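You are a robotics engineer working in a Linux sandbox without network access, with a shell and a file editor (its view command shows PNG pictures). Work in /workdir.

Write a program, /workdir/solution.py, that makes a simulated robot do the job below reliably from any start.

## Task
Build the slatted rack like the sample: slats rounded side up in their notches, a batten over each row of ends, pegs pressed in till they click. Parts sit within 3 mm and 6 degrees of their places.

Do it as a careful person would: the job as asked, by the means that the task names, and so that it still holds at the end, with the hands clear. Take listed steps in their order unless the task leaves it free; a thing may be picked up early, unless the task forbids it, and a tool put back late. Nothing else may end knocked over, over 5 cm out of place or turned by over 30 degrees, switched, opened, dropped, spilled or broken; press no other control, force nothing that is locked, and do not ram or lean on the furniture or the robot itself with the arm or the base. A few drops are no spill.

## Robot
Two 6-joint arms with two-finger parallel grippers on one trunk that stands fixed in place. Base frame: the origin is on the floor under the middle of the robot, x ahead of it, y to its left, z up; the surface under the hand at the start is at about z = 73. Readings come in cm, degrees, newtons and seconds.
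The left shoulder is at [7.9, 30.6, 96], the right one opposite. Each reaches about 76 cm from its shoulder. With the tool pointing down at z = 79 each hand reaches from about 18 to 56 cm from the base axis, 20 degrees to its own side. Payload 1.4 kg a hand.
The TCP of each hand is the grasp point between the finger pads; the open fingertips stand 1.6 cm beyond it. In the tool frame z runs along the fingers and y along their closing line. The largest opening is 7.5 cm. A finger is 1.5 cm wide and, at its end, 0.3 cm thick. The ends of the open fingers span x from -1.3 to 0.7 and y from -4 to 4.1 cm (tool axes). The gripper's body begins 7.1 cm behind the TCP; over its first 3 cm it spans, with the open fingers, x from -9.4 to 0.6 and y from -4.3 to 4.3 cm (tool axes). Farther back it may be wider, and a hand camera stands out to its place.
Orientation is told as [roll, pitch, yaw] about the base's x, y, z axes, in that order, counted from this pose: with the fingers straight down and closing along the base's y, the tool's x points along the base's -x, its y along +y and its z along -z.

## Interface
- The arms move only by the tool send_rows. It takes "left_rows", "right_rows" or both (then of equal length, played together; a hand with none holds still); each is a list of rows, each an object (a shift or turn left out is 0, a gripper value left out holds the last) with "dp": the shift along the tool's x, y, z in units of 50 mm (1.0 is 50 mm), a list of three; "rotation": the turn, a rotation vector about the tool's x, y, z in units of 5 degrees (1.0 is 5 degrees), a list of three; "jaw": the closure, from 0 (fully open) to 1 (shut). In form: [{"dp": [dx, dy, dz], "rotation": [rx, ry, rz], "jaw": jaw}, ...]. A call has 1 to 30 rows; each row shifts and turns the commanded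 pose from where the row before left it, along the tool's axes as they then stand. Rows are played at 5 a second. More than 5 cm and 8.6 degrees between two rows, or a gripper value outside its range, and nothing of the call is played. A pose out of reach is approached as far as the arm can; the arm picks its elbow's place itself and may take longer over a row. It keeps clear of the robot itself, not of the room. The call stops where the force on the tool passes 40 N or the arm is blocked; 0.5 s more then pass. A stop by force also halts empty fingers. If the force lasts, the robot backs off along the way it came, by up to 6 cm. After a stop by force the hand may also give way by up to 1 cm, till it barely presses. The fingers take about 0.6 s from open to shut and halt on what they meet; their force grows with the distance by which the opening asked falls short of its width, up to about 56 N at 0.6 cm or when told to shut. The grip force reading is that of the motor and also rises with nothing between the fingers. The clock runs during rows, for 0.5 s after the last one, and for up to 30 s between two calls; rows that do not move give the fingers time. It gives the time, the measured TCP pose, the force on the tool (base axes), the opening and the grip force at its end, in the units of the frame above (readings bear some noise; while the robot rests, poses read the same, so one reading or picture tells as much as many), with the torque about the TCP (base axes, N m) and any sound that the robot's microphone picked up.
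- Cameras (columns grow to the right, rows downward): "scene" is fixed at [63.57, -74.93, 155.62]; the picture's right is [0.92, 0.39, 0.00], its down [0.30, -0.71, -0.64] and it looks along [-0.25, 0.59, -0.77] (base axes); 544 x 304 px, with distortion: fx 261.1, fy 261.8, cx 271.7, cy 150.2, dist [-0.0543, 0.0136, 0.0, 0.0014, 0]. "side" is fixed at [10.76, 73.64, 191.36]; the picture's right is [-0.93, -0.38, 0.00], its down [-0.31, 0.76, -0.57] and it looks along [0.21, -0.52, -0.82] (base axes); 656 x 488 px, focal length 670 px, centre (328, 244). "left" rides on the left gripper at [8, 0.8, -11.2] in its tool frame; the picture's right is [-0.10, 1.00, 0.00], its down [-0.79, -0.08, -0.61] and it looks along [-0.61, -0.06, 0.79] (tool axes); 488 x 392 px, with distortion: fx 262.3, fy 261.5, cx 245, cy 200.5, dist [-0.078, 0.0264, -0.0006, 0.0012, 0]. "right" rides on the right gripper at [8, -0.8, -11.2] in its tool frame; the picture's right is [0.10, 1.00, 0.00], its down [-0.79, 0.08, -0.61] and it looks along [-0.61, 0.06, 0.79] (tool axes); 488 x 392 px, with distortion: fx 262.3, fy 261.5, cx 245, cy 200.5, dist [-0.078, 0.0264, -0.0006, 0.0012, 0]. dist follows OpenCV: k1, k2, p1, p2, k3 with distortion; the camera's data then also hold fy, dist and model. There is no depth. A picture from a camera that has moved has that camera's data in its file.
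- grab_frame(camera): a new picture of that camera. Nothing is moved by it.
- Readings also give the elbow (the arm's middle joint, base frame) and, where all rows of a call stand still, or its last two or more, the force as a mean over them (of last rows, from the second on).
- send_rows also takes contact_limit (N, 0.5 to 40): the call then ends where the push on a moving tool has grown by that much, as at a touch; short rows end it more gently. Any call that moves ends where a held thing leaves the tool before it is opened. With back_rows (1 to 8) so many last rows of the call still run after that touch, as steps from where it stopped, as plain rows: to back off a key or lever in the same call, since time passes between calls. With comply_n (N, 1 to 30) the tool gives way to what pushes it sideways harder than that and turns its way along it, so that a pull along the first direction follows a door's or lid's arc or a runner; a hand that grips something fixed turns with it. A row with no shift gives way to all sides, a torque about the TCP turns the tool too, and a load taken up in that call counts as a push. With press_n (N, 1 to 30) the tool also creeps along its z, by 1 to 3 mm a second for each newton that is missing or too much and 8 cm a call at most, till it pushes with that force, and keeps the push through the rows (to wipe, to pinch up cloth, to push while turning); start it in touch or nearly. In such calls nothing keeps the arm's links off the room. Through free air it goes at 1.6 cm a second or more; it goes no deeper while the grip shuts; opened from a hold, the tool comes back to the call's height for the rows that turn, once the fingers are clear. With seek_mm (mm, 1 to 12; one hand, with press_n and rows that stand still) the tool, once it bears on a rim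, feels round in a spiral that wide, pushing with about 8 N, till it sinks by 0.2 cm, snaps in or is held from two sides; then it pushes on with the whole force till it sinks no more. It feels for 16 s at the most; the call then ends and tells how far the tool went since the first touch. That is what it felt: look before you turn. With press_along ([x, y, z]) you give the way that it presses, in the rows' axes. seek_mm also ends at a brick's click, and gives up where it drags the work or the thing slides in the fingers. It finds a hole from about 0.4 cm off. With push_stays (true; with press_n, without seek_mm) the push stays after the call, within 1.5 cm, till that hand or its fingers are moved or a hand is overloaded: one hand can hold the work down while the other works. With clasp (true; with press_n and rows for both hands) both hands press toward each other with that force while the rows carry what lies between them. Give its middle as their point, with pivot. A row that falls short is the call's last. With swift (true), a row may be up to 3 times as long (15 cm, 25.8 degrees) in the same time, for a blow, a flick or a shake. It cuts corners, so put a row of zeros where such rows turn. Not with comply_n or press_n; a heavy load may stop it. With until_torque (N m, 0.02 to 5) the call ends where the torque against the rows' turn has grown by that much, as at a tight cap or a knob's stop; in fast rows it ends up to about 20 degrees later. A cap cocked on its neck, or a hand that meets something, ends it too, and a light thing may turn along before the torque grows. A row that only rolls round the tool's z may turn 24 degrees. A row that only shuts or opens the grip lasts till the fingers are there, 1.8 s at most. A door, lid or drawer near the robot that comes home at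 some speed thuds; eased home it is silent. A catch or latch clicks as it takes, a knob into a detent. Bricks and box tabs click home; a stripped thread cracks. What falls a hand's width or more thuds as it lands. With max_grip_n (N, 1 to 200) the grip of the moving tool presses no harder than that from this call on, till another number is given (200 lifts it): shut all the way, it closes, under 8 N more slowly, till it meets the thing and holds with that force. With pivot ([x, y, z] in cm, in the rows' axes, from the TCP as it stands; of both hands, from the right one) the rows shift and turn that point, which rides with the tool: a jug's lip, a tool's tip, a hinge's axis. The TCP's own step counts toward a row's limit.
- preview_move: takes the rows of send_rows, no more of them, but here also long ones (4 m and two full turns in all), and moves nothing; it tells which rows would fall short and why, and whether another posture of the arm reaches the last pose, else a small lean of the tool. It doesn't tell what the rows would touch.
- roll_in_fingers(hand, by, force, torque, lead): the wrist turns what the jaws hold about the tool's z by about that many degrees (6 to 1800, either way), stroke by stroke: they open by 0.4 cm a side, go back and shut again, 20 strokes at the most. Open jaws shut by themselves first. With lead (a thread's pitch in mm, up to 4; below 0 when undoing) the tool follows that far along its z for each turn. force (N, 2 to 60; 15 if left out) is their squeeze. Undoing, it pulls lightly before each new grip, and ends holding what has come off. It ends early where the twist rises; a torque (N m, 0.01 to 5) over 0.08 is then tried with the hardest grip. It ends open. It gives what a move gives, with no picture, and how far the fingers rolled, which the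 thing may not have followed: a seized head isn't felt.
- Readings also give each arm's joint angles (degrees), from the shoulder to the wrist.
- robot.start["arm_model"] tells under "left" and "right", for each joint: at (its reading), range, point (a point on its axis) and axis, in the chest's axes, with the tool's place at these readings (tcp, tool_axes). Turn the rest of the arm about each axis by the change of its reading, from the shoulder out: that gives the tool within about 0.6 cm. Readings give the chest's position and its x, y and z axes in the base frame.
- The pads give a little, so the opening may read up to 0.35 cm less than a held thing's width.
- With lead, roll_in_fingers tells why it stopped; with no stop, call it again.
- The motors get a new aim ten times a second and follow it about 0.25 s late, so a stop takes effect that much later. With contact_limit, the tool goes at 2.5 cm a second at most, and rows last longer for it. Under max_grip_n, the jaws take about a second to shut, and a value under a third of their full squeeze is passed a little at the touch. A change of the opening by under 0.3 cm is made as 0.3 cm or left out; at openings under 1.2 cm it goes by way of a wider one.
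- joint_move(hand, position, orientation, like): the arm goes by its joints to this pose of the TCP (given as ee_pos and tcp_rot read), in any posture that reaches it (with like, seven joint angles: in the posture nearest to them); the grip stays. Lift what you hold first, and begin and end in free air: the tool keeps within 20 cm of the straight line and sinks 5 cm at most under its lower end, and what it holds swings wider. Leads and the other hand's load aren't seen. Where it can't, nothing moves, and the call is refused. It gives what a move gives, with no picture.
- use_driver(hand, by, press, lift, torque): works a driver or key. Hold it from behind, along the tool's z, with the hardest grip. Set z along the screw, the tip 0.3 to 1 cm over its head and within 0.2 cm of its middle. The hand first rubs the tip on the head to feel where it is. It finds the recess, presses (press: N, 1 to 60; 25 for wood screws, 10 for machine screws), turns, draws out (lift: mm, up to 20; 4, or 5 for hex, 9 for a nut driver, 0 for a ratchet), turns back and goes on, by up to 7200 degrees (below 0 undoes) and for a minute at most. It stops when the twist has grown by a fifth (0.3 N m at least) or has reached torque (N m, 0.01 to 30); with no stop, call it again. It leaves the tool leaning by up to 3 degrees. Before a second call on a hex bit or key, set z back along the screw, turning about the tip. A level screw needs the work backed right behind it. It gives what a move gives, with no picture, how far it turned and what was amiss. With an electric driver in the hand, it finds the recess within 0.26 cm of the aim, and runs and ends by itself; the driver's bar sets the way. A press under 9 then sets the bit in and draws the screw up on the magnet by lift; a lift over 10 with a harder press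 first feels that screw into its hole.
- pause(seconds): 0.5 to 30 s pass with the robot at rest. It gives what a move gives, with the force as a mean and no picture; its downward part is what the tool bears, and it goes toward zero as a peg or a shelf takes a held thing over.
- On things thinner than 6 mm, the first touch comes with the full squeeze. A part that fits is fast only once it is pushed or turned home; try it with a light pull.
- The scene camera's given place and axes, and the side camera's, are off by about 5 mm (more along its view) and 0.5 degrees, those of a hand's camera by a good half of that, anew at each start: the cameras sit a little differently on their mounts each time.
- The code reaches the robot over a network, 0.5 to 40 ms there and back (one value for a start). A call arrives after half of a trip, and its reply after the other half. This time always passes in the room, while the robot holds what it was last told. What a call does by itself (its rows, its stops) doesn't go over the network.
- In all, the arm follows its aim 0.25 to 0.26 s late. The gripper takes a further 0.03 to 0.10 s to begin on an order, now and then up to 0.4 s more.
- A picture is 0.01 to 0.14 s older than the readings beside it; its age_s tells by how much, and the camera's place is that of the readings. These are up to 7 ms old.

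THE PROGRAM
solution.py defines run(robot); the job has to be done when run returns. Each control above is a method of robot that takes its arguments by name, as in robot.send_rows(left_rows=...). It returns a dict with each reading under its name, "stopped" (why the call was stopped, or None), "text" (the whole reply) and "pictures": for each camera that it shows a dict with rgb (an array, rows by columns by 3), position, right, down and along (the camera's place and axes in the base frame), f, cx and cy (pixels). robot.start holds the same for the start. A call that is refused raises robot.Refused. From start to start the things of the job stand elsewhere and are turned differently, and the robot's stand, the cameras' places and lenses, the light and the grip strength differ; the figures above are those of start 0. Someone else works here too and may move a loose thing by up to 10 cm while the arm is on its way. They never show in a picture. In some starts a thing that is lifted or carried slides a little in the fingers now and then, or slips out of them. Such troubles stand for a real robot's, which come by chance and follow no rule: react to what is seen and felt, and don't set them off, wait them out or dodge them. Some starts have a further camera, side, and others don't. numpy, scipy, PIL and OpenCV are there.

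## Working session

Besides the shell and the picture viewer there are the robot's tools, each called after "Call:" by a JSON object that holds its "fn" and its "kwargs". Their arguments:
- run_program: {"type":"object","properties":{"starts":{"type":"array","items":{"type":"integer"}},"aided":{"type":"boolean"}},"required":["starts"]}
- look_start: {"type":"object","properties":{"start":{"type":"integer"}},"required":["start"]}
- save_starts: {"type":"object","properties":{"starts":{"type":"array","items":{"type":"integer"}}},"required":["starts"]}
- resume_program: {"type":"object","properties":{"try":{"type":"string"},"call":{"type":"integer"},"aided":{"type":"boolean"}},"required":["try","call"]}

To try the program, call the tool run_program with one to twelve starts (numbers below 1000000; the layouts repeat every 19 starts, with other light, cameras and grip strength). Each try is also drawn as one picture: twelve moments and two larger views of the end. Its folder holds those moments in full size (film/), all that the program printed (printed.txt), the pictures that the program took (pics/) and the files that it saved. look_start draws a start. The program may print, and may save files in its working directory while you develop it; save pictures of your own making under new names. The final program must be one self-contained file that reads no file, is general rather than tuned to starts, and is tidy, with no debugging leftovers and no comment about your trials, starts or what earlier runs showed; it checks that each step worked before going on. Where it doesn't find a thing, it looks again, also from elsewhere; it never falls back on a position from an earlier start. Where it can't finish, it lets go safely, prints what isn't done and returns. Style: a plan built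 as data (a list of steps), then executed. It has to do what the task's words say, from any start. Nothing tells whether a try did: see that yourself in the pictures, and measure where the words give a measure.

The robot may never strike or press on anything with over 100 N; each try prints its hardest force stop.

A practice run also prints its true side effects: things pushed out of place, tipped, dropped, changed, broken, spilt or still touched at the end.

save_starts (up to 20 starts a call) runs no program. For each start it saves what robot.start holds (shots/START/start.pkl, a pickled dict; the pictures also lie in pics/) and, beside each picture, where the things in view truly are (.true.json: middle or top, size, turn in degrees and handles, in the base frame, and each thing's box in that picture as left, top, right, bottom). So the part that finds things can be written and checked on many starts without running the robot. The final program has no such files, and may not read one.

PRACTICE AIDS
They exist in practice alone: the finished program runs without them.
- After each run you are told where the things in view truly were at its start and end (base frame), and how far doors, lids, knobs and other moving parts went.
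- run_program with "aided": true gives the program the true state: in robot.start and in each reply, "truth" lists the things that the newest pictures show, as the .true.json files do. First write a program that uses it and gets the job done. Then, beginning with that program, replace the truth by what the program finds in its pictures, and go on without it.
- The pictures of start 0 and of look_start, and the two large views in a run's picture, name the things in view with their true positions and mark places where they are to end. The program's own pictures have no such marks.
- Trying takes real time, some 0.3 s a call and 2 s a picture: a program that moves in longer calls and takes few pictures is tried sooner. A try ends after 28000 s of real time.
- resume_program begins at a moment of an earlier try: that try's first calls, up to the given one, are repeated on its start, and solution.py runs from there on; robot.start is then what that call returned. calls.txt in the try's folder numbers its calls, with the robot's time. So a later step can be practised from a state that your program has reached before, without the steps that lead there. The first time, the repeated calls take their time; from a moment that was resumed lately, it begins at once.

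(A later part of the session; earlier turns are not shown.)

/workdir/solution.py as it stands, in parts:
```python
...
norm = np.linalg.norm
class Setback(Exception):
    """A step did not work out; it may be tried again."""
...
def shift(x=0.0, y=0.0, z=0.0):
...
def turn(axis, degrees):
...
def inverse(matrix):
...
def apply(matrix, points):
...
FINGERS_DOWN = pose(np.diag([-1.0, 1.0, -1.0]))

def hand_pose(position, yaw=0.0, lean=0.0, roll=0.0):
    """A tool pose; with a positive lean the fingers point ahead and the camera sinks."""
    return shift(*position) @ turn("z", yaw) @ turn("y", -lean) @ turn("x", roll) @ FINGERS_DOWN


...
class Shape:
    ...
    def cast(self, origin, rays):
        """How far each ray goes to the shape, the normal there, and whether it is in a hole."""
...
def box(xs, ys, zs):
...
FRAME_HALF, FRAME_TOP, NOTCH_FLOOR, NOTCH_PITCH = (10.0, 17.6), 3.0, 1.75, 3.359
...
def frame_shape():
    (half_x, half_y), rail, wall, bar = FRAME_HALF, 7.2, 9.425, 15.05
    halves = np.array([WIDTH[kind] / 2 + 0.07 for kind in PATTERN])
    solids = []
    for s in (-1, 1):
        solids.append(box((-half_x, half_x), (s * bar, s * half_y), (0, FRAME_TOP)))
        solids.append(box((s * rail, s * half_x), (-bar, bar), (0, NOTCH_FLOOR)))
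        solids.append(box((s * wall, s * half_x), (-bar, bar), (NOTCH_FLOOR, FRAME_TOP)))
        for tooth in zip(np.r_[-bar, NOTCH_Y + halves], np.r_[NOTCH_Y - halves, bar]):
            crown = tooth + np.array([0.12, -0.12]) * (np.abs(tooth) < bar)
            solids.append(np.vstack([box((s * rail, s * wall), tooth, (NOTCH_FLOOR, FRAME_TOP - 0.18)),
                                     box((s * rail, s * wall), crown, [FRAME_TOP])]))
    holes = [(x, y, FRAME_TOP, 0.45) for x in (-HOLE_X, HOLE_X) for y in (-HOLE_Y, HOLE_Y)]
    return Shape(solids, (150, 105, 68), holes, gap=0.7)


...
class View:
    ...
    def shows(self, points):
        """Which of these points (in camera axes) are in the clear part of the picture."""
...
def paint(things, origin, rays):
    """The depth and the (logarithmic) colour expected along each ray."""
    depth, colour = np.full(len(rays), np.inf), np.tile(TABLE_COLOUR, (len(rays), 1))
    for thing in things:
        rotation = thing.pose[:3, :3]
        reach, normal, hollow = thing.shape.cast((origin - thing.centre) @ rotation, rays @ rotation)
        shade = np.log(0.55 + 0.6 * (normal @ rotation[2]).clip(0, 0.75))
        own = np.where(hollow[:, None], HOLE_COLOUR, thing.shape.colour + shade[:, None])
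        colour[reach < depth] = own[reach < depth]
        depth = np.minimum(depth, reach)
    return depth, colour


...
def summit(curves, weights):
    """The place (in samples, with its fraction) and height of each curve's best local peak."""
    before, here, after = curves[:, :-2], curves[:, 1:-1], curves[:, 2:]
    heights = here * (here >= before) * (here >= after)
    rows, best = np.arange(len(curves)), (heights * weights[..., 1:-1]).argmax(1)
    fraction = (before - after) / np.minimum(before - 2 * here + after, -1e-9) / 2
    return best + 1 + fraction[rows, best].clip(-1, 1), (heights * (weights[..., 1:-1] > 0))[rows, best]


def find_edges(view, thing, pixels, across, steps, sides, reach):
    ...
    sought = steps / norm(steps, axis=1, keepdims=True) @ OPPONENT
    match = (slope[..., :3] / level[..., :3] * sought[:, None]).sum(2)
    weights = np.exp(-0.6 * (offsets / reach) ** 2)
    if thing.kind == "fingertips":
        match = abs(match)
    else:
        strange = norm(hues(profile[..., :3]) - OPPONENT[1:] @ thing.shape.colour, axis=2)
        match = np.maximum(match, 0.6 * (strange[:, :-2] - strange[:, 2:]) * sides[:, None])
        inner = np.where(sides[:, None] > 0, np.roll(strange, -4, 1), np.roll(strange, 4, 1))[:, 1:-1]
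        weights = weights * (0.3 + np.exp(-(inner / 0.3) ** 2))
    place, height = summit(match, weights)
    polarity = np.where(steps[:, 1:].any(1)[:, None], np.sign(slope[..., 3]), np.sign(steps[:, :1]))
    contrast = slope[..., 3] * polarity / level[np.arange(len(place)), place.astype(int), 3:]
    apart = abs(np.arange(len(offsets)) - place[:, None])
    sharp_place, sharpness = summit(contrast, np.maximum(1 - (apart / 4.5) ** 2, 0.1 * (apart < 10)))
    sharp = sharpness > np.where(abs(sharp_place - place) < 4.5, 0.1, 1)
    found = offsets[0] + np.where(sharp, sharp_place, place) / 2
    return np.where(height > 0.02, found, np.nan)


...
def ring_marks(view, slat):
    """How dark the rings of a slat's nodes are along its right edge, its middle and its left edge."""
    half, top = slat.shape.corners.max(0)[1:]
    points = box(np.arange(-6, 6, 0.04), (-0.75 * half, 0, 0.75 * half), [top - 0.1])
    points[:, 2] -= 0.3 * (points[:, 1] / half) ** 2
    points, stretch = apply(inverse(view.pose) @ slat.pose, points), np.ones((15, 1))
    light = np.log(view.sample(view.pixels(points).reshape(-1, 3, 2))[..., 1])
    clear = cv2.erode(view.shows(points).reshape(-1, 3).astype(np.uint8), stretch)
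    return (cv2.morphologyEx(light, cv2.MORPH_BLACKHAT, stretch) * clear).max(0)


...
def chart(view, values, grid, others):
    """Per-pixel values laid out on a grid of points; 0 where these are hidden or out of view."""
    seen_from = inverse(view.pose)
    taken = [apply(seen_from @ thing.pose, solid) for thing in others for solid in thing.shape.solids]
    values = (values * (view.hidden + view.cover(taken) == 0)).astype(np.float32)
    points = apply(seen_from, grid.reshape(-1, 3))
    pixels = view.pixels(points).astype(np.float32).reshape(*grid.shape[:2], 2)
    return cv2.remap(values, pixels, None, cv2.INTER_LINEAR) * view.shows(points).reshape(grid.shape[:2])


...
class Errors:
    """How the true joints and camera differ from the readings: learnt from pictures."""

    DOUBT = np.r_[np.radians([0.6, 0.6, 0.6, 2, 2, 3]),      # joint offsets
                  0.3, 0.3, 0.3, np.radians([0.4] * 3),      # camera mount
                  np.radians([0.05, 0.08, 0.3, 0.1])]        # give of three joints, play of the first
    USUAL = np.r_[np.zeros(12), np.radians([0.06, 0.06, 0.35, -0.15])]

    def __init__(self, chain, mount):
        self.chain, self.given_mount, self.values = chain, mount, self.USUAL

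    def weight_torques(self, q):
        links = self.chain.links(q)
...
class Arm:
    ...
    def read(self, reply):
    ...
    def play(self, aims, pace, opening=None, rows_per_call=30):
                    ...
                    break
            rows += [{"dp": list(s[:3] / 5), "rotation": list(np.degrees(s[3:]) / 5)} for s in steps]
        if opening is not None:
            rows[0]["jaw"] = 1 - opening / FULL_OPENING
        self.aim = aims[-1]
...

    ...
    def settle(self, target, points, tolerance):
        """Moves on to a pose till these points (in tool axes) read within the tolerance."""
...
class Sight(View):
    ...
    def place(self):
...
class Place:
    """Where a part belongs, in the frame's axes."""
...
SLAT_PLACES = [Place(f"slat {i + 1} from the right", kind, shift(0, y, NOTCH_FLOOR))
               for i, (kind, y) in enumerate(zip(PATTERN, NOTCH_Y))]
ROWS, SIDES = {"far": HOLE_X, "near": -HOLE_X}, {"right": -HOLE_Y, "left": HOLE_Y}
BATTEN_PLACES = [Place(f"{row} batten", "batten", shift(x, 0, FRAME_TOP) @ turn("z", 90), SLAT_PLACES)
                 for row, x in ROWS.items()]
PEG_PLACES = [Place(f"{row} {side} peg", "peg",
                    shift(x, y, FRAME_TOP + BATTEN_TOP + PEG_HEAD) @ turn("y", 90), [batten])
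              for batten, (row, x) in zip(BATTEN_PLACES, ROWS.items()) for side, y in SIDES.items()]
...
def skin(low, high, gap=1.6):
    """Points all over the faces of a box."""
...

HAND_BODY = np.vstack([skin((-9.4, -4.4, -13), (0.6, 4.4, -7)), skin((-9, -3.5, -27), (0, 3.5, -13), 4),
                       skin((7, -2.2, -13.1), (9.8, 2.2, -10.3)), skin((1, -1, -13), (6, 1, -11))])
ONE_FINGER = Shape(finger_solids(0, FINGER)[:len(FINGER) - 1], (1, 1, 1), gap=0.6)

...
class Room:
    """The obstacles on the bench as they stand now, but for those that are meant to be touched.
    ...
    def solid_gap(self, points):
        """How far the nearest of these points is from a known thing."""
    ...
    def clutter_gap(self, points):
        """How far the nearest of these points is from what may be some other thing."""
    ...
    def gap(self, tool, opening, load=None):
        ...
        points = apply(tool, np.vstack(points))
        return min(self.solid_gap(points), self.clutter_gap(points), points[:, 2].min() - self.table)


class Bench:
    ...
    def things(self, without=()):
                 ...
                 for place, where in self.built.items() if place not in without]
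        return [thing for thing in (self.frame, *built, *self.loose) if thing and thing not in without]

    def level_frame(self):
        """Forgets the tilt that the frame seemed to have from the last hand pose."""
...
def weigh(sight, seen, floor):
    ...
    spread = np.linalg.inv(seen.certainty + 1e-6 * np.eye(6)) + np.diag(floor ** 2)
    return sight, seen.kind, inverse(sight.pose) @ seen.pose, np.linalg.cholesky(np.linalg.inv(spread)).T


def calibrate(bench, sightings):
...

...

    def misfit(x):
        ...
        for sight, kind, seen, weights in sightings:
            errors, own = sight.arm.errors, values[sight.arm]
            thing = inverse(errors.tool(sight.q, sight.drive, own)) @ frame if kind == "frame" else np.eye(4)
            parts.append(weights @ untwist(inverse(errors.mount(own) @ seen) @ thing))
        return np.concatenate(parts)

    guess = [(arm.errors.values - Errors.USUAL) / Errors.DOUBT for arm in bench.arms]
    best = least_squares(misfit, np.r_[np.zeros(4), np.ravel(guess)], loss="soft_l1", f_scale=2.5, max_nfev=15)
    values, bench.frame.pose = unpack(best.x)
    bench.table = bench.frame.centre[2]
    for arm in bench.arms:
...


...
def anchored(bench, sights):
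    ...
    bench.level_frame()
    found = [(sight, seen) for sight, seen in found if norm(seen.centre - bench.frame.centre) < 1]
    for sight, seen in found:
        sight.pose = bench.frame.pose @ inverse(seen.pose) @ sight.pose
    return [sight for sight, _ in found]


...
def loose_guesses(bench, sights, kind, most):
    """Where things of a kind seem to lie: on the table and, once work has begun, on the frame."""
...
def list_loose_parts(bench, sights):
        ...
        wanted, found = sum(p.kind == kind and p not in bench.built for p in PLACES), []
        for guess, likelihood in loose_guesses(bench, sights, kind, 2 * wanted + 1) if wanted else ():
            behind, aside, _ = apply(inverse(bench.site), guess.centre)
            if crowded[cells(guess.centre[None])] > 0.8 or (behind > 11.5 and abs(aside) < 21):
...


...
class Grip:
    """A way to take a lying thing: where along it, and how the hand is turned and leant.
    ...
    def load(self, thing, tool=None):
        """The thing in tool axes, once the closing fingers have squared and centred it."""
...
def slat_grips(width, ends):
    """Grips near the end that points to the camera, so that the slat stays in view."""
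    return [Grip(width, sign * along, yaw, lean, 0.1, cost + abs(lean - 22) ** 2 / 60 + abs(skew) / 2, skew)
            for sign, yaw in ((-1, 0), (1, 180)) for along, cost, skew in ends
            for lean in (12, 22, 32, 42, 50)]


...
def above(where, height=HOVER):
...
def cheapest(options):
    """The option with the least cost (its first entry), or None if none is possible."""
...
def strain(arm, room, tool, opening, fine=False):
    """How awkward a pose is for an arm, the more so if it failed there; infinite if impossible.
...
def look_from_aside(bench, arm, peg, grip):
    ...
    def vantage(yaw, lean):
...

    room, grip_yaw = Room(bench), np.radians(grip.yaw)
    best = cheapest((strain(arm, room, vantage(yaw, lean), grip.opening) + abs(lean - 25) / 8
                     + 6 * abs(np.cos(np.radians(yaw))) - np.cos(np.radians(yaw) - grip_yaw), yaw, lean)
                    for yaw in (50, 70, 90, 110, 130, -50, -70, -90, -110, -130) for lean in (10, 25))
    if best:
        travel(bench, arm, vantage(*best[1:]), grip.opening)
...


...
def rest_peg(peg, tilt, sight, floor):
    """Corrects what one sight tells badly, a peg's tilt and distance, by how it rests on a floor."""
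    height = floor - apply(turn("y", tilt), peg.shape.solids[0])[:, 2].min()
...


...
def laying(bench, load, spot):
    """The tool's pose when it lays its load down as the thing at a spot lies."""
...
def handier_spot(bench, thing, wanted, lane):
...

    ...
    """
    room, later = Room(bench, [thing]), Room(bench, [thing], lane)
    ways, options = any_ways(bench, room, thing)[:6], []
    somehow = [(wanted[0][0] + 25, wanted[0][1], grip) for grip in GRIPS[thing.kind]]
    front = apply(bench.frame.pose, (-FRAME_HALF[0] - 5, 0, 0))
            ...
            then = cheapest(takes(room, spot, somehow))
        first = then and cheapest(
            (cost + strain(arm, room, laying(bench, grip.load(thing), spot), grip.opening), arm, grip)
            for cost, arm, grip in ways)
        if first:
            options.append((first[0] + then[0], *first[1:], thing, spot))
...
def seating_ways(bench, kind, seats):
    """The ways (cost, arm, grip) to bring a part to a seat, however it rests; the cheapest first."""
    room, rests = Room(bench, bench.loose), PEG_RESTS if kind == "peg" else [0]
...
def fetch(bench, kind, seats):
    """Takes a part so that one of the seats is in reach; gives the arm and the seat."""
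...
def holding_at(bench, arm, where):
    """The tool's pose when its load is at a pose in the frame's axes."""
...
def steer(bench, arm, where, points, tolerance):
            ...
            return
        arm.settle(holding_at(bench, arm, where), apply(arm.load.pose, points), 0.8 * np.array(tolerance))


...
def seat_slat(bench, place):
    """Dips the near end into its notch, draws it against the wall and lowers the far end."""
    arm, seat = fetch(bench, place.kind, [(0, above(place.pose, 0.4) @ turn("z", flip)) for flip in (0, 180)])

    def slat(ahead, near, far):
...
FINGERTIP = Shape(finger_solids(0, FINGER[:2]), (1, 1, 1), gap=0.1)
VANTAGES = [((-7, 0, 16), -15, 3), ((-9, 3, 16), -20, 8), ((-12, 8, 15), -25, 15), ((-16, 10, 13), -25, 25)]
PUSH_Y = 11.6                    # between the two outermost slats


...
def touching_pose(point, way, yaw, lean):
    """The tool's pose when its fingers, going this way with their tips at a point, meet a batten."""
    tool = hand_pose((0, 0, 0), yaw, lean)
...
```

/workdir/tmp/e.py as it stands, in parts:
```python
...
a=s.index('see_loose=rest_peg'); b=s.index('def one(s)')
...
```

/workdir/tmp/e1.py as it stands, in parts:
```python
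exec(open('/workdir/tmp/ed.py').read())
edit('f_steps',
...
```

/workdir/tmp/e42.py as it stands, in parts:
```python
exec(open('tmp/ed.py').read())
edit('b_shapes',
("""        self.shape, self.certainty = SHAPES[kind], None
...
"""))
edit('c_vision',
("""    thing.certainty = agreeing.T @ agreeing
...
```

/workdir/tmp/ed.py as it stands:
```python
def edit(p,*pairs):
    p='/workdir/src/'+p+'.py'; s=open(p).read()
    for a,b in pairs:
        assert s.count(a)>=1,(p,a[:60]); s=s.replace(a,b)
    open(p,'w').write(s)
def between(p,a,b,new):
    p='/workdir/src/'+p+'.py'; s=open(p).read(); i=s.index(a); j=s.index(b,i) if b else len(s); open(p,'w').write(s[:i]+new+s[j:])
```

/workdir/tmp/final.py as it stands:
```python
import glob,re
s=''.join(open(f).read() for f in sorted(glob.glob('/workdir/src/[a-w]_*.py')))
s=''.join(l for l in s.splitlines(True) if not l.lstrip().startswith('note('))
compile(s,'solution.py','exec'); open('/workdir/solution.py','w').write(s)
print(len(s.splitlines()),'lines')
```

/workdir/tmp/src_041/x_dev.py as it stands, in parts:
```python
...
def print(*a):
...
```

```bash
cd /workdir && cp -r src tmp/src_047 && cat > tmp/wrap.py <<'EOF'
exec(open('/workdir/tmp/ed.py').read())
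edit('a_base',('''def hand_pose(position, yaw=0.0, lean=0.0, roll=0.0):''','''def hand_pose(position, yaw=0.0, lean=0.0):'''),
 (''' @ turn("y", -lean) @ turn("x", roll) @ FINGERS_DOWN''',''' @ turn("y", -lean) @ FINGERS_DOWN'''))
edit('b_shapes',('''            solids.append(np.vstack([box((s * rail, s * wall), tooth, (NOTCH_FLOOR, FRAME_TOP - 0.18)),
                                     box((s * rail, s * wall), crown, [FRAME_TOP])]))
''','''            root = box((s * rail, s * wall), tooth, (NOTCH_FLOOR, FRAME_TOP - 0.18))
            solids.append(np.vstack([root, box((s * rail, s * wall), crown, [FRAME_TOP])]))
'''))
edit('c_vision',
('''        reach, normal, hollow = thing.shape.cast((origin - thing.centre) @ rotation, rays @ rotation)
''','''        eye = (origin - thing.centre) @ rotation
        reach, normal, hollow = thing.shape.cast(eye, rays @ rotation)
'''),
('''    return best + 1 + fraction[rows, best].clip(-1, 1), (heights * (weights[..., 1:-1] > 0))[rows, best]
''','''    allowed = heights * (weights[..., 1:-1] > 0)
    return best + 1 + fraction[rows, best].clip(-1, 1), allowed[rows, best]
'''),
('''        inner = np.where(sides[:, None] > 0, np.roll(strange, -4, 1), np.roll(strange, 4, 1))[:, 1:-1]
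        weights = weights * (0.3 + np.exp(-(inner / 0.3) ** 2))
''','''        inner = np.where(sides[:, None] > 0, np.roll(strange, -4, 1), np.roll(strange, 4, 1))
        weights = weights * (0.3 + np.exp(-(inner[:, 1:-1] / 0.3) ** 2))
'''),
('''    sharp_place, sharpness = summit(contrast, np.maximum(1 - (apart / 4.5) ** 2, 0.1 * (apart < 10)))
''','''    closeness = np.maximum(1 - (apart / 4.5) ** 2, 0.1 * (apart < 10))
    sharp_place, sharpness = summit(contrast, closeness)
'''),
('''    """How dark the rings of a slat's nodes are along its right edge, its middle and its left edge."""''',
 '''    """How dark the rings of a slat's nodes are along its right edge, middle and left edge."""'''),
('''    taken = [apply(seen_from @ thing.pose, solid) for thing in others for solid in thing.shape.solids]
''','''    taken = [apply(seen_from @ thing.pose, solid)
             for thing in others for solid in thing.shape.solids]
'''),
('''    return cv2.remap(values, pixels, None, cv2.INTER_LINEAR) * view.shows(points).reshape(grid.shape[:2])
''','''    shown = view.shows(points).reshape(grid.shape[:2])
    return cv2.remap(values, pixels, None, cv2.INTER_LINEAR) * shown
'''))
edit('d_arm',
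('''    DOUBT = np.r_[np.radians([0.6, 0.6, 0.6, 2, 2, 3]),      # joint offsets
                  0.3, 0.3, 0.3, np.radians([0.4] * 3),      # camera mount
                  np.radians([0.05, 0.08, 0.3, 0.1])]        # give of three joints, play of the first
''','''    DOUBT = np.r_[np.radians([0.6, 0.6, 0.6, 2, 2, 3]),    # joint offsets
                  0.3, 0.3, 0.3, np.radians([0.4] * 3),    # camera mount
                  np.radians([0.05, 0.08, 0.3, 0.1])]      # give of three joints, play of the first
'''),
('''            rows += [{"dp": list(s[:3] / 5), "rotation": list(np.degrees(s[3:]) / 5)} for s in steps]
''','''            rows += [{"dp": list(step[:3] / 5), "rotation": list(np.degrees(step[3:]) / 5)}
                     for step in steps]
'''))
edit('e_bench',
('''BATTEN_PLACES = [Place(f"{row} batten", "batten", shift(x, 0, FRAME_TOP) @ turn("z", 90), SLAT_PLACES)
                 for row, x in ROWS.items()]
''','''BATTEN_PLACES = [Place(f"{row} batten", "batten",
                       shift(x, 0, FRAME_TOP) @ turn("z", 90), SLAT_PLACES)
                 for row, x in ROWS.items()]
'''),
('''HAND_BODY = np.vstack([skin((-9.4, -4.4, -13), (0.6, 4.4, -7)), skin((-9, -3.5, -27), (0, 3.5, -13), 4),
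                       skin((7, -2.2, -13.1), (9.8, 2.2, -10.3)), skin((1, -1, -13), (6, 1, -11))])
''','''HAND_BODY = np.vstack([skin((-9.4, -4.4, -13), (0.6, 4.4, -7)),          # gripper
                       skin((-9, -3.5, -27), (0, 3.5, -13), 4),          # wrist
                       skin((7, -2.2, -13.1), (9.8, 2.2, -10.3)),        # camera
                       skin((1, -1, -13), (6, 1, -11))])                 # its bracket
'''),
('''        return min(self.solid_gap(points), self.clutter_gap(points), points[:, 2].min() - self.table)
''','''        height = points[:, 2].min() - self.table
        return min(self.solid_gap(points), self.clutter_gap(points), height)
'''),
('''        return [thing for thing in (self.frame, *built, *self.loose) if thing and thing not in without]
''','''        return [thing for thing in (self.frame, *built, *self.loose)
                if thing and thing not in without]
'''),
('''    return sight, seen.kind, inverse(sight.pose) @ seen.pose, np.linalg.cholesky(np.linalg.inv(spread)).T
''','''    weights = np.linalg.cholesky(np.linalg.inv(spread)).T
    return sight, seen.kind, inverse(sight.pose) @ seen.pose, weights
'''),
('''            errors, own = sight.arm.errors, values[sight.arm]
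            thing = inverse(errors.tool(sight.q, sight.drive, own)) @ frame if kind == "frame" else np.eye(4)
''','''            errors, own, thing = sight.arm.errors, values[sight.arm], np.eye(4)
            if kind == "frame":
                thing = inverse(errors.tool(sight.q, sight.drive, own)) @ frame
'''),
('''    best = least_squares(misfit, np.r_[np.zeros(4), np.ravel(guess)], loss="soft_l1", f_scale=2.5, max_nfev=15)
''','''    best = least_squares(misfit, np.r_[np.zeros(4), np.ravel(guess)],
                         loss="soft_l1", f_scale=2.5, max_nfev=15)
'''),
('''        for guess, likelihood in loose_guesses(bench, sights, kind, 2 * wanted + 1) if wanted else ():
''','''        if not wanted:
            continue
        for guess, likelihood in loose_guesses(bench, sights, kind, 2 * wanted + 1):
'''))
edit('f_steps',
('''    return [Grip(width, sign * along, yaw, lean, 0.1, cost + abs(lean - 22) ** 2 / 60 + abs(skew) / 2, skew)
''','''    return [Grip(width, sign * along, yaw, lean, 0.1,
                 cost + abs(lean - 22) ** 2 / 60 + abs(skew) / 2, skew)
'''),
('''    room, grip_yaw = Room(bench), np.radians(grip.yaw)
    best = cheapest((strain(arm, room, vantage(yaw, lean), grip.opening) + abs(lean - 25) / 8
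                     + 6 * abs(np.cos(np.radians(yaw))) - np.cos(np.radians(yaw) - grip_yaw), yaw, lean)
                    for yaw in (50, 70, 90, 110, 130, -50, -70, -90, -110, -130) for lean in (10, 25))
''','''    def cost(yaw, lean):
        slant = 6 * abs(np.cos(np.radians(yaw))) - np.cos(np.radians(yaw - grip.yaw))
        return strain(arm, room, vantage(yaw, lean), grip.opening) + abs(lean - 25) / 8 + slant

    room, yaws = Room(bench), (50, 70, 90, 110, 130, -50, -70, -90, -110, -130)
    best = cheapest((cost(*way), *way) for way in itertools.product(yaws, (10, 25)))
'''),
('''    """Corrects what one sight tells badly, a peg's tilt and distance, by how it rests on a floor."""''',
 '''    """Corrects what one sight tells badly, a peg's tilt and distance, by how it rests."""'''),
('''        first = then and cheapest(
            (cost + strain(arm, room, laying(bench, grip.load(thing), spot), grip.opening), arm, grip)
            for cost, arm, grip in ways)
''','''        first = then and cheapest(laid_at(spot, *way) for way in ways)
'''),
('''    """
    room, later = Room(bench, [thing]), Room(bench, [thing], lane)
''','''    """
    def laid_at(spot, cost, arm, grip):
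        tool = laying(bench, grip.load(thing), spot)
        return cost + strain(arm, room, tool, grip.opening), arm, grip

    room, later = Room(bench, [thing]), Room(bench, [thing], lane)
'''),
('''    """The ways (cost, arm, grip) to bring a part to a seat, however it rests; the cheapest first."""''',
 '''    """The ways (cost, arm, grip) to bring a part to a seat however it rests, cheapest first."""'''),
('''        arm.settle(holding_at(bench, arm, where), apply(arm.load.pose, points), 0.8 * np.array(tolerance))
''','''        held = apply(arm.load.pose, points)
        arm.settle(holding_at(bench, arm, where), held, 0.8 * np.array(tolerance))
'''),
('''    arm, seat = fetch(bench, place.kind, [(0, above(place.pose, 0.4) @ turn("z", flip)) for flip in (0, 180)])
''','''    seats = [(0, above(place.pose, 0.4) @ turn("z", flip)) for flip in (0, 180)]
    arm, seat = fetch(bench, place.kind, seats)
'''),
('''VANTAGES = [((-7, 0, 16), -15, 3), ((-9, 3, 16), -20, 8), ((-12, 8, 15), -25, 15), ((-16, 10, 13), -25, 25)]
''','''VANTAGES = [((-7, 0, 16), -15, 3), ((-9, 3, 16), -20, 8), ((-12, 8, 15), -25, 15),
            ((-16, 10, 13), -25, 25)]
'''),
('''    """The tool's pose when its fingers, going this way with their tips at a point, meet a batten."""''',
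 '''    """The tool's pose when its fingertips, going this way at a point, meet a batten."""'''))
EOF
python tmp/wrap.py; grep -n "roll=" src/*.py | head; grep -n "hand_pose(.*,.*,.*,.*)" src/*.py | grep -v "^src/a_" | cut -c1-170; python tmp/final.py; awk 'length>100' solution.py | wc -l; python -m pyflakes solution.py 2>&1 | head; cat src/x_dev.py; cat tmp/dry.py
```

```text
src/d_arm.py:118:        self.parking = hand_pose((29, 36 * self.sign, 99), lean=8)
src/e_bench.py:195:    return hand_pose(np.multiply(position, (1, arm.sign, 1)), yaw * arm.sign, lean)
src/f_steps.py:23:        tool = hand_pose((0, 0, 0), heading(thing.pose) + self.yaw + self.skew, self.lean)
src/f_steps.py:143:        return hand_pose(peg.centre + (0, 0, 5.5), heading(peg.pose) + yaw, lean)
src/f_steps.py:360:        return [hand_pose(peg.centre + (0, 0, 4.4), yaw, 15) @ shift(y=side * y) for y in (-2, 3)]
src/f_steps.py:604:    tool = hand_pose((0, 0, 0), yaw, lean)
2362 lines
0
python3.13: No module named pyflakes
import pickle, time, traceback
LOG, SHOTS = [], [0]
def note(tag, **kw):
    LOG.append(dict(tag=tag, shot=SHOTS[0], **kw))
def dump():
    pickle.dump(LOG, open('log.pkl', 'wb'))
_look, _fit, _send, _reach = Arm.look, fit, Arm.send, Arm.reach
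def look(self):
    s = _look(self); SHOTS[0] += 1; s.number = SHOTS[0]
    note('look', real=time.time(), side=self.side, q=s.q, drive=s.drive, opening=s.opening, truth=self.reply.get('truth'))
    return s
def fit(views, thing, others, doubt, reach, riders=()):
    v = views[0]; seen = _fit(views, thing, others, doubt, reach, riders)
    note('fit', number=v.number, side=v.arm.side, view=v.pose, mount=v.arm.errors.mount(), opening=v.opening, kind=thing.kind, guess=thing.pose, pose=seen.pose,
         score=seen.score, certainty=seen.certainty, others=[(o.kind, o.pose) for o in others], doubt=doubt, reach=reach, riders=[(o.kind, o.pose) for o in riders])
    return seen
def send(self, rows, **options):
    try: _send(self, rows, **options)
    finally:
        r = self.reply; text = [l for l in r['text'].split('\n') if not l.startswith(('left_', 'right_', 'chest', 'clock', 'stops so far'))]
        note('send', side=self.side, rows=len(rows), clock=r['clock'], q=self.q, aim=self.aim, tool=self.tool, opening=self.opening, force=r[self.side + '_ft_force'], text=text, truth=r.get('truth'))
def reach(self, goals, pace, opening=None, touching=False):
    q0 = self.q; _reach(self, goals, pace, opening, touching)
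    note('reach', side=self.side, q0=q0, goal=goals[-1], q=self.q, drive=self.drive, lead=self.lead.copy(), pace=pace, touching=touching, miss=self.tool[:3, 3] - self.errors.tool(goals[-1])[:3, 3])
Arm.look, Arm.send, Arm.reach = look, send, reach
CALLS, STATE = [0], None
class Counting:
    def __init__(self, robot): self.robot, self.start, self.Refused = robot, robot.start, robot.Refused
    def __getattr__(self, name):
        def call(**kw):
            CALLS[0] += 1; return getattr(self.robot, name)(**kw)
        return call
def state_of(b):
    return dict(call=CALLS[0], arms=[(a.errors.values, a.lead.copy(), a.drive) for a in b.arms], frame=b.frame.pose, built={p.name: w for p, w in b.built.items()}, loose=[(t.kind, t.pose) for t in b.loose], table=b.table, outline=b.outline, clicked=[p.name for p in b.clicked], site=b.site)
_Bench, _stock, _run, _print = Bench, take_stock, run, print
def Bench(robot):
    b = _Bench(robot)
    if STATE:
        named = {p.name: p for p in PLACES}
        for a, (values, lead, drive) in zip(b.arms, STATE['arms']): a.errors.values, a.lead, a.drive = values, lead, drive
        b.frame, b.built = Thing('frame', STATE['frame']), {named[n]: w for n, w in STATE['built'].items()}
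        b.clicked = {named[n] for n in STATE.get('clicked', [])}
        b.loose, b.table, b.outline = [Thing(*t) for t in STATE['loose']], STATE['table'], STATE['outline']
        b.site = STATE.get('site', STATE['frame'])
    return b
def take_stock(bench):
    _stock(bench)
    note('stock', table=bench.table, clutter=bench.clutter, things=[(t.kind, t.pose, t.score, t.astray) for t in bench.things()], errors=[a.errors.values for a in bench.arms])
    _print(f'[stock {SHOTS[0]}: {len(bench.loose)}+{len(bench.built)}]', end=' ')
def logged(step):
    def call(bench, *what):
        note('place', name=step.__name__ + ' ' + what[0].name, state=state_of(bench)); step(bench, *what); pass
    call.__name__ = step.__name__; return call
for _name in {step[0].__name__ for step in PLAN}: globals()[_name] = logged(globals()[_name])
PLAN = [(globals()[step.__name__], *what) for step, *what in PLAN]
def print(*a):
    note('setback', why=' '.join(map(str, a))); _print('|', SHOTS[0], *[str(x).replace('Setback:', '').replace('the ', '')[-200:].split('; commanded')[0].split('hand): ')[-1][:50] for x in a], end='| ')
def run(robot):
    note('start', start=robot.start); CALLS[0] = STATE['call'] if STATE else 0
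    try: _run(Counting(robot))
    except Exception: _print(traceback.format_exc()[-900:])
    finally: dump()
"""python tmp/dry.py [starts]: runs the plan without the robot, on true places"""
exec(open('/workdir/tmp/log.py').read().split("if __name__")[0])
from multiprocessing import Pool
import traceback
class R:
    class Refused(Exception): pass
    def __init__(s,st): s.start=st
    def grab_frame(s,camera): return s.start
OUT=[]
def note(tag,**k):
    if tag in('fetch','relay','push','press','home'): OUT.append((tag,k))
def reach(self,goals,pace,opening=None,touching=False):
    assert all(g is not None for g in goals); self.q=goals[-1]; self.aim=self.q; self.drive=0
    if opening is not None: self.opening=opening
Arm.reach=reach
Arm.look=lambda s:None
def _grip(s,o,**k): s.opening=o if o else s.width
Arm.grip=_grip
_pick=pick
def pick(b,arm,t,g): arm.width=g.width-.1; _pick(b,arm,t,g)
def _gbj(s,T): s.q=s.aim=s.chain.solve(T,s.q)[0]
Arm.go_by_joints=_gbj
Arm.back_off=lambda s,h:_gbj(s,s.parking)
rest_peg=see_frame=lambda *a,**k:None
see_loose=lambda *a:(None,None)
slat_roll=lambda *a:0
peg_rest=lambda *a:0
see_load=see_built=lambda *a,**k:True
seek_frame=lambda b,*a:b.frame
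def watch(b,arm): return inverse(b.frame.pose)@arm.tool@arm.load.pose
def sinks_in(b,arm): return True
def bear_down(b,arm,force): arm.clicked|=force>24.5; return 2
def see_peg(*a): return 1
def one(s):
    OUT.clear(); t0=time.time()
    st=pickle.load(open(f'shots/{s}/start.pkl','rb')); b=Bench(R(st)); tr={}
    for f in glob.glob(f'shots/{s}/pics/*.true.json'):
        for t in json.load(open(f))['things']: tr[(t['name'],tuple(t['centre']))]=t
    things=true_things(tr.values())
    b.frame=[t for t in things if t.kind=='frame'][0]; b.site=b.frame.pose
    rng=np.random.default_rng(s+SEED)
    b.loose=[b.lying(t.kind,*t.centre[:2],heading(t.pose) if t.kind!='peg' else rng.uniform(0,360)) for t in things if t.kind!='frame']
    for t in b.loose: t.score=1
    b.outline=ConvexHull(np.vstack([apply(t.pose,t.shape.corners) for t in b.things()])[:,:2]).equations
    if 1<=s<=12 and s!=2:
        c=([e for e in load(f'027_start{s}')[0] if e['tag']=='stock'][0]['clutter']==0).astype(np.uint8)
        b.clutter=(cv2.distanceTransform(1-c,cv2.DIST_L2,3)-cv2.distanceTransform(c,cv2.DIST_L2,3))*.5
    for a in b.arms:
        a.go_by_joints(a.parking)
        for L in sum(LOOKOUTS,[]): assert np.degrees(a.joints_for(sided(a,*L))[3])<76,(L,np.degrees(a.joints_for(sided(a,*L))))
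    txt=f'{s} ({len(b.loose)}):'; fails=0
    while steps_left(b) and fails<3:
        action,place=steps_left(b)[0]; n=len(OUT)
        if action.__name__=='press_peg': b.arms[0].width=b.arms[1].width=1.7
        b.tries[action,place]+=1
        try: action(b,place); b.arms[0].tried=[]; b.arms[1].tried=[]
        except Setback as e:
            txt+=f' !!{place.name}: {e}!!'; fails+=1; clear_hands(b)
        for tag,k in OUT[n:]:
            if tag=='fetch' and place.kind=='peg': txt+=f" {'~'*(k['lane']>0)}{k['side'][0]}{k['lean']}/{k['cost']:.0f}"
            if tag=='relay': txt+=f" [{k['side'][0]}{k['lean']},{k['skew']}/{k['cost']:.0f}]"
            if tag=='push': txt+=f" ({k['length']:.0f})" if k['cost']<15 else f" ({k['length']:.0f}/{k['cost']:.0f})"
            if tag=='press': txt+=f" P{k['lean']}"
            if tag=='home': txt+=f":{k['most']}q{k['q3']:.0f}"
    return txt+f' {time.time()-t0:.0f}s'
SEED=int(os.environ.get('SEED',0))
if __name__=='__main__':
    for t in Pool(2).imap(one,[int(a) for a in sys.argv[1:]] or range(19)): print(t,flush=True)
```

```bash
cd /workdir && python - <<'EOF'
exec(open('/workdir/tmp/ed.py').read())
edit('e_bench',('''    found = [(sight, seen) for sight, seen in found if norm(seen.centre - bench.frame.centre) < 1]
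''','''    found = [(sight, seen) for sight, seen in found if norm(seen.centre - bench.frame.centre) < 1]
    if not found:
        raise Setback("the frame does not seem to lie on the table")
'''))
EOF
python tmp/final.py; python - <<'EOF'
import ast,collections,re
s=open('/workdir/solution.py').read(); t=ast.parse(s)
loads=collections.Counter(n.id for n in ast.walk(t) if isinstance(n,ast.Name) and isinstance(n.ctx,ast.Load))
attrs=collections.Counter(n.attr for n in ast.walk(t) if isinstance(n,ast.Attribute) and isinstance(n.ctx,ast.Load))
for n in ast.walk(t):
    if isinstance(n,(ast.FunctionDef,ast.ClassDef)) and not loads[n.name] and not attrs[n.name] and not n.name.startswith('__'): print('unused def',n.name)
    if isinstance(n,ast.Attribute) and isinstance(n.ctx,ast.Store) and not attrs[n.attr]: print('unused attr',n.attr)
for n in t.body:
    if isinstance(n,ast.Assign):
        for m in ast.walk(n):
            if isinstance(m,ast.Name) and isinstance(m.ctx,ast.Store) and not loads[m.id]: print('unused global',m.id)
for f in ast.walk(t):
    if isinstance(f,ast.FunctionDef):
        l={n.id for n in ast.walk(f) if isinstance(n,ast.Name) and isinstance(n.ctx,ast.Load)}
        st={n.id for n in ast.walk(f) if isinstance(n,ast.Name) and isinstance(n.ctx,ast.Store)}|{a.arg for a in f.args.args}
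        u=st-l-{'_','self'}
        if u: print(f.name,u)
EOF
OMP_NUM_THREADS=1 timeout 500 python tmp/dry.py 12 16
```

```text
2364 lines
unused def run
12 (15): [l42,25/22] (9) (2) (2) (2) (2) r30/7:32q90 l30/7:32q90 [l10,0/2] ~l-39/0 [r-10,0/1] ~r-39/0 (11) r-39/1:27q67 l-39/1:27q67 (11) 24s
16 (15): (1) (1) r-39/0:32q138 r-39/2:27q74 [l-30,0/0] ~l-39/0 ~r-39/1 (10) r-39/1:32q97 l-39/1:30q75 (11) 18s
```

```bash
cd /workdir && python tmp/mk.py && python -c "import ast;ast.parse(open('solution.py').read())" && cp -r src tmp/src_048
```

```text
(no output)
```

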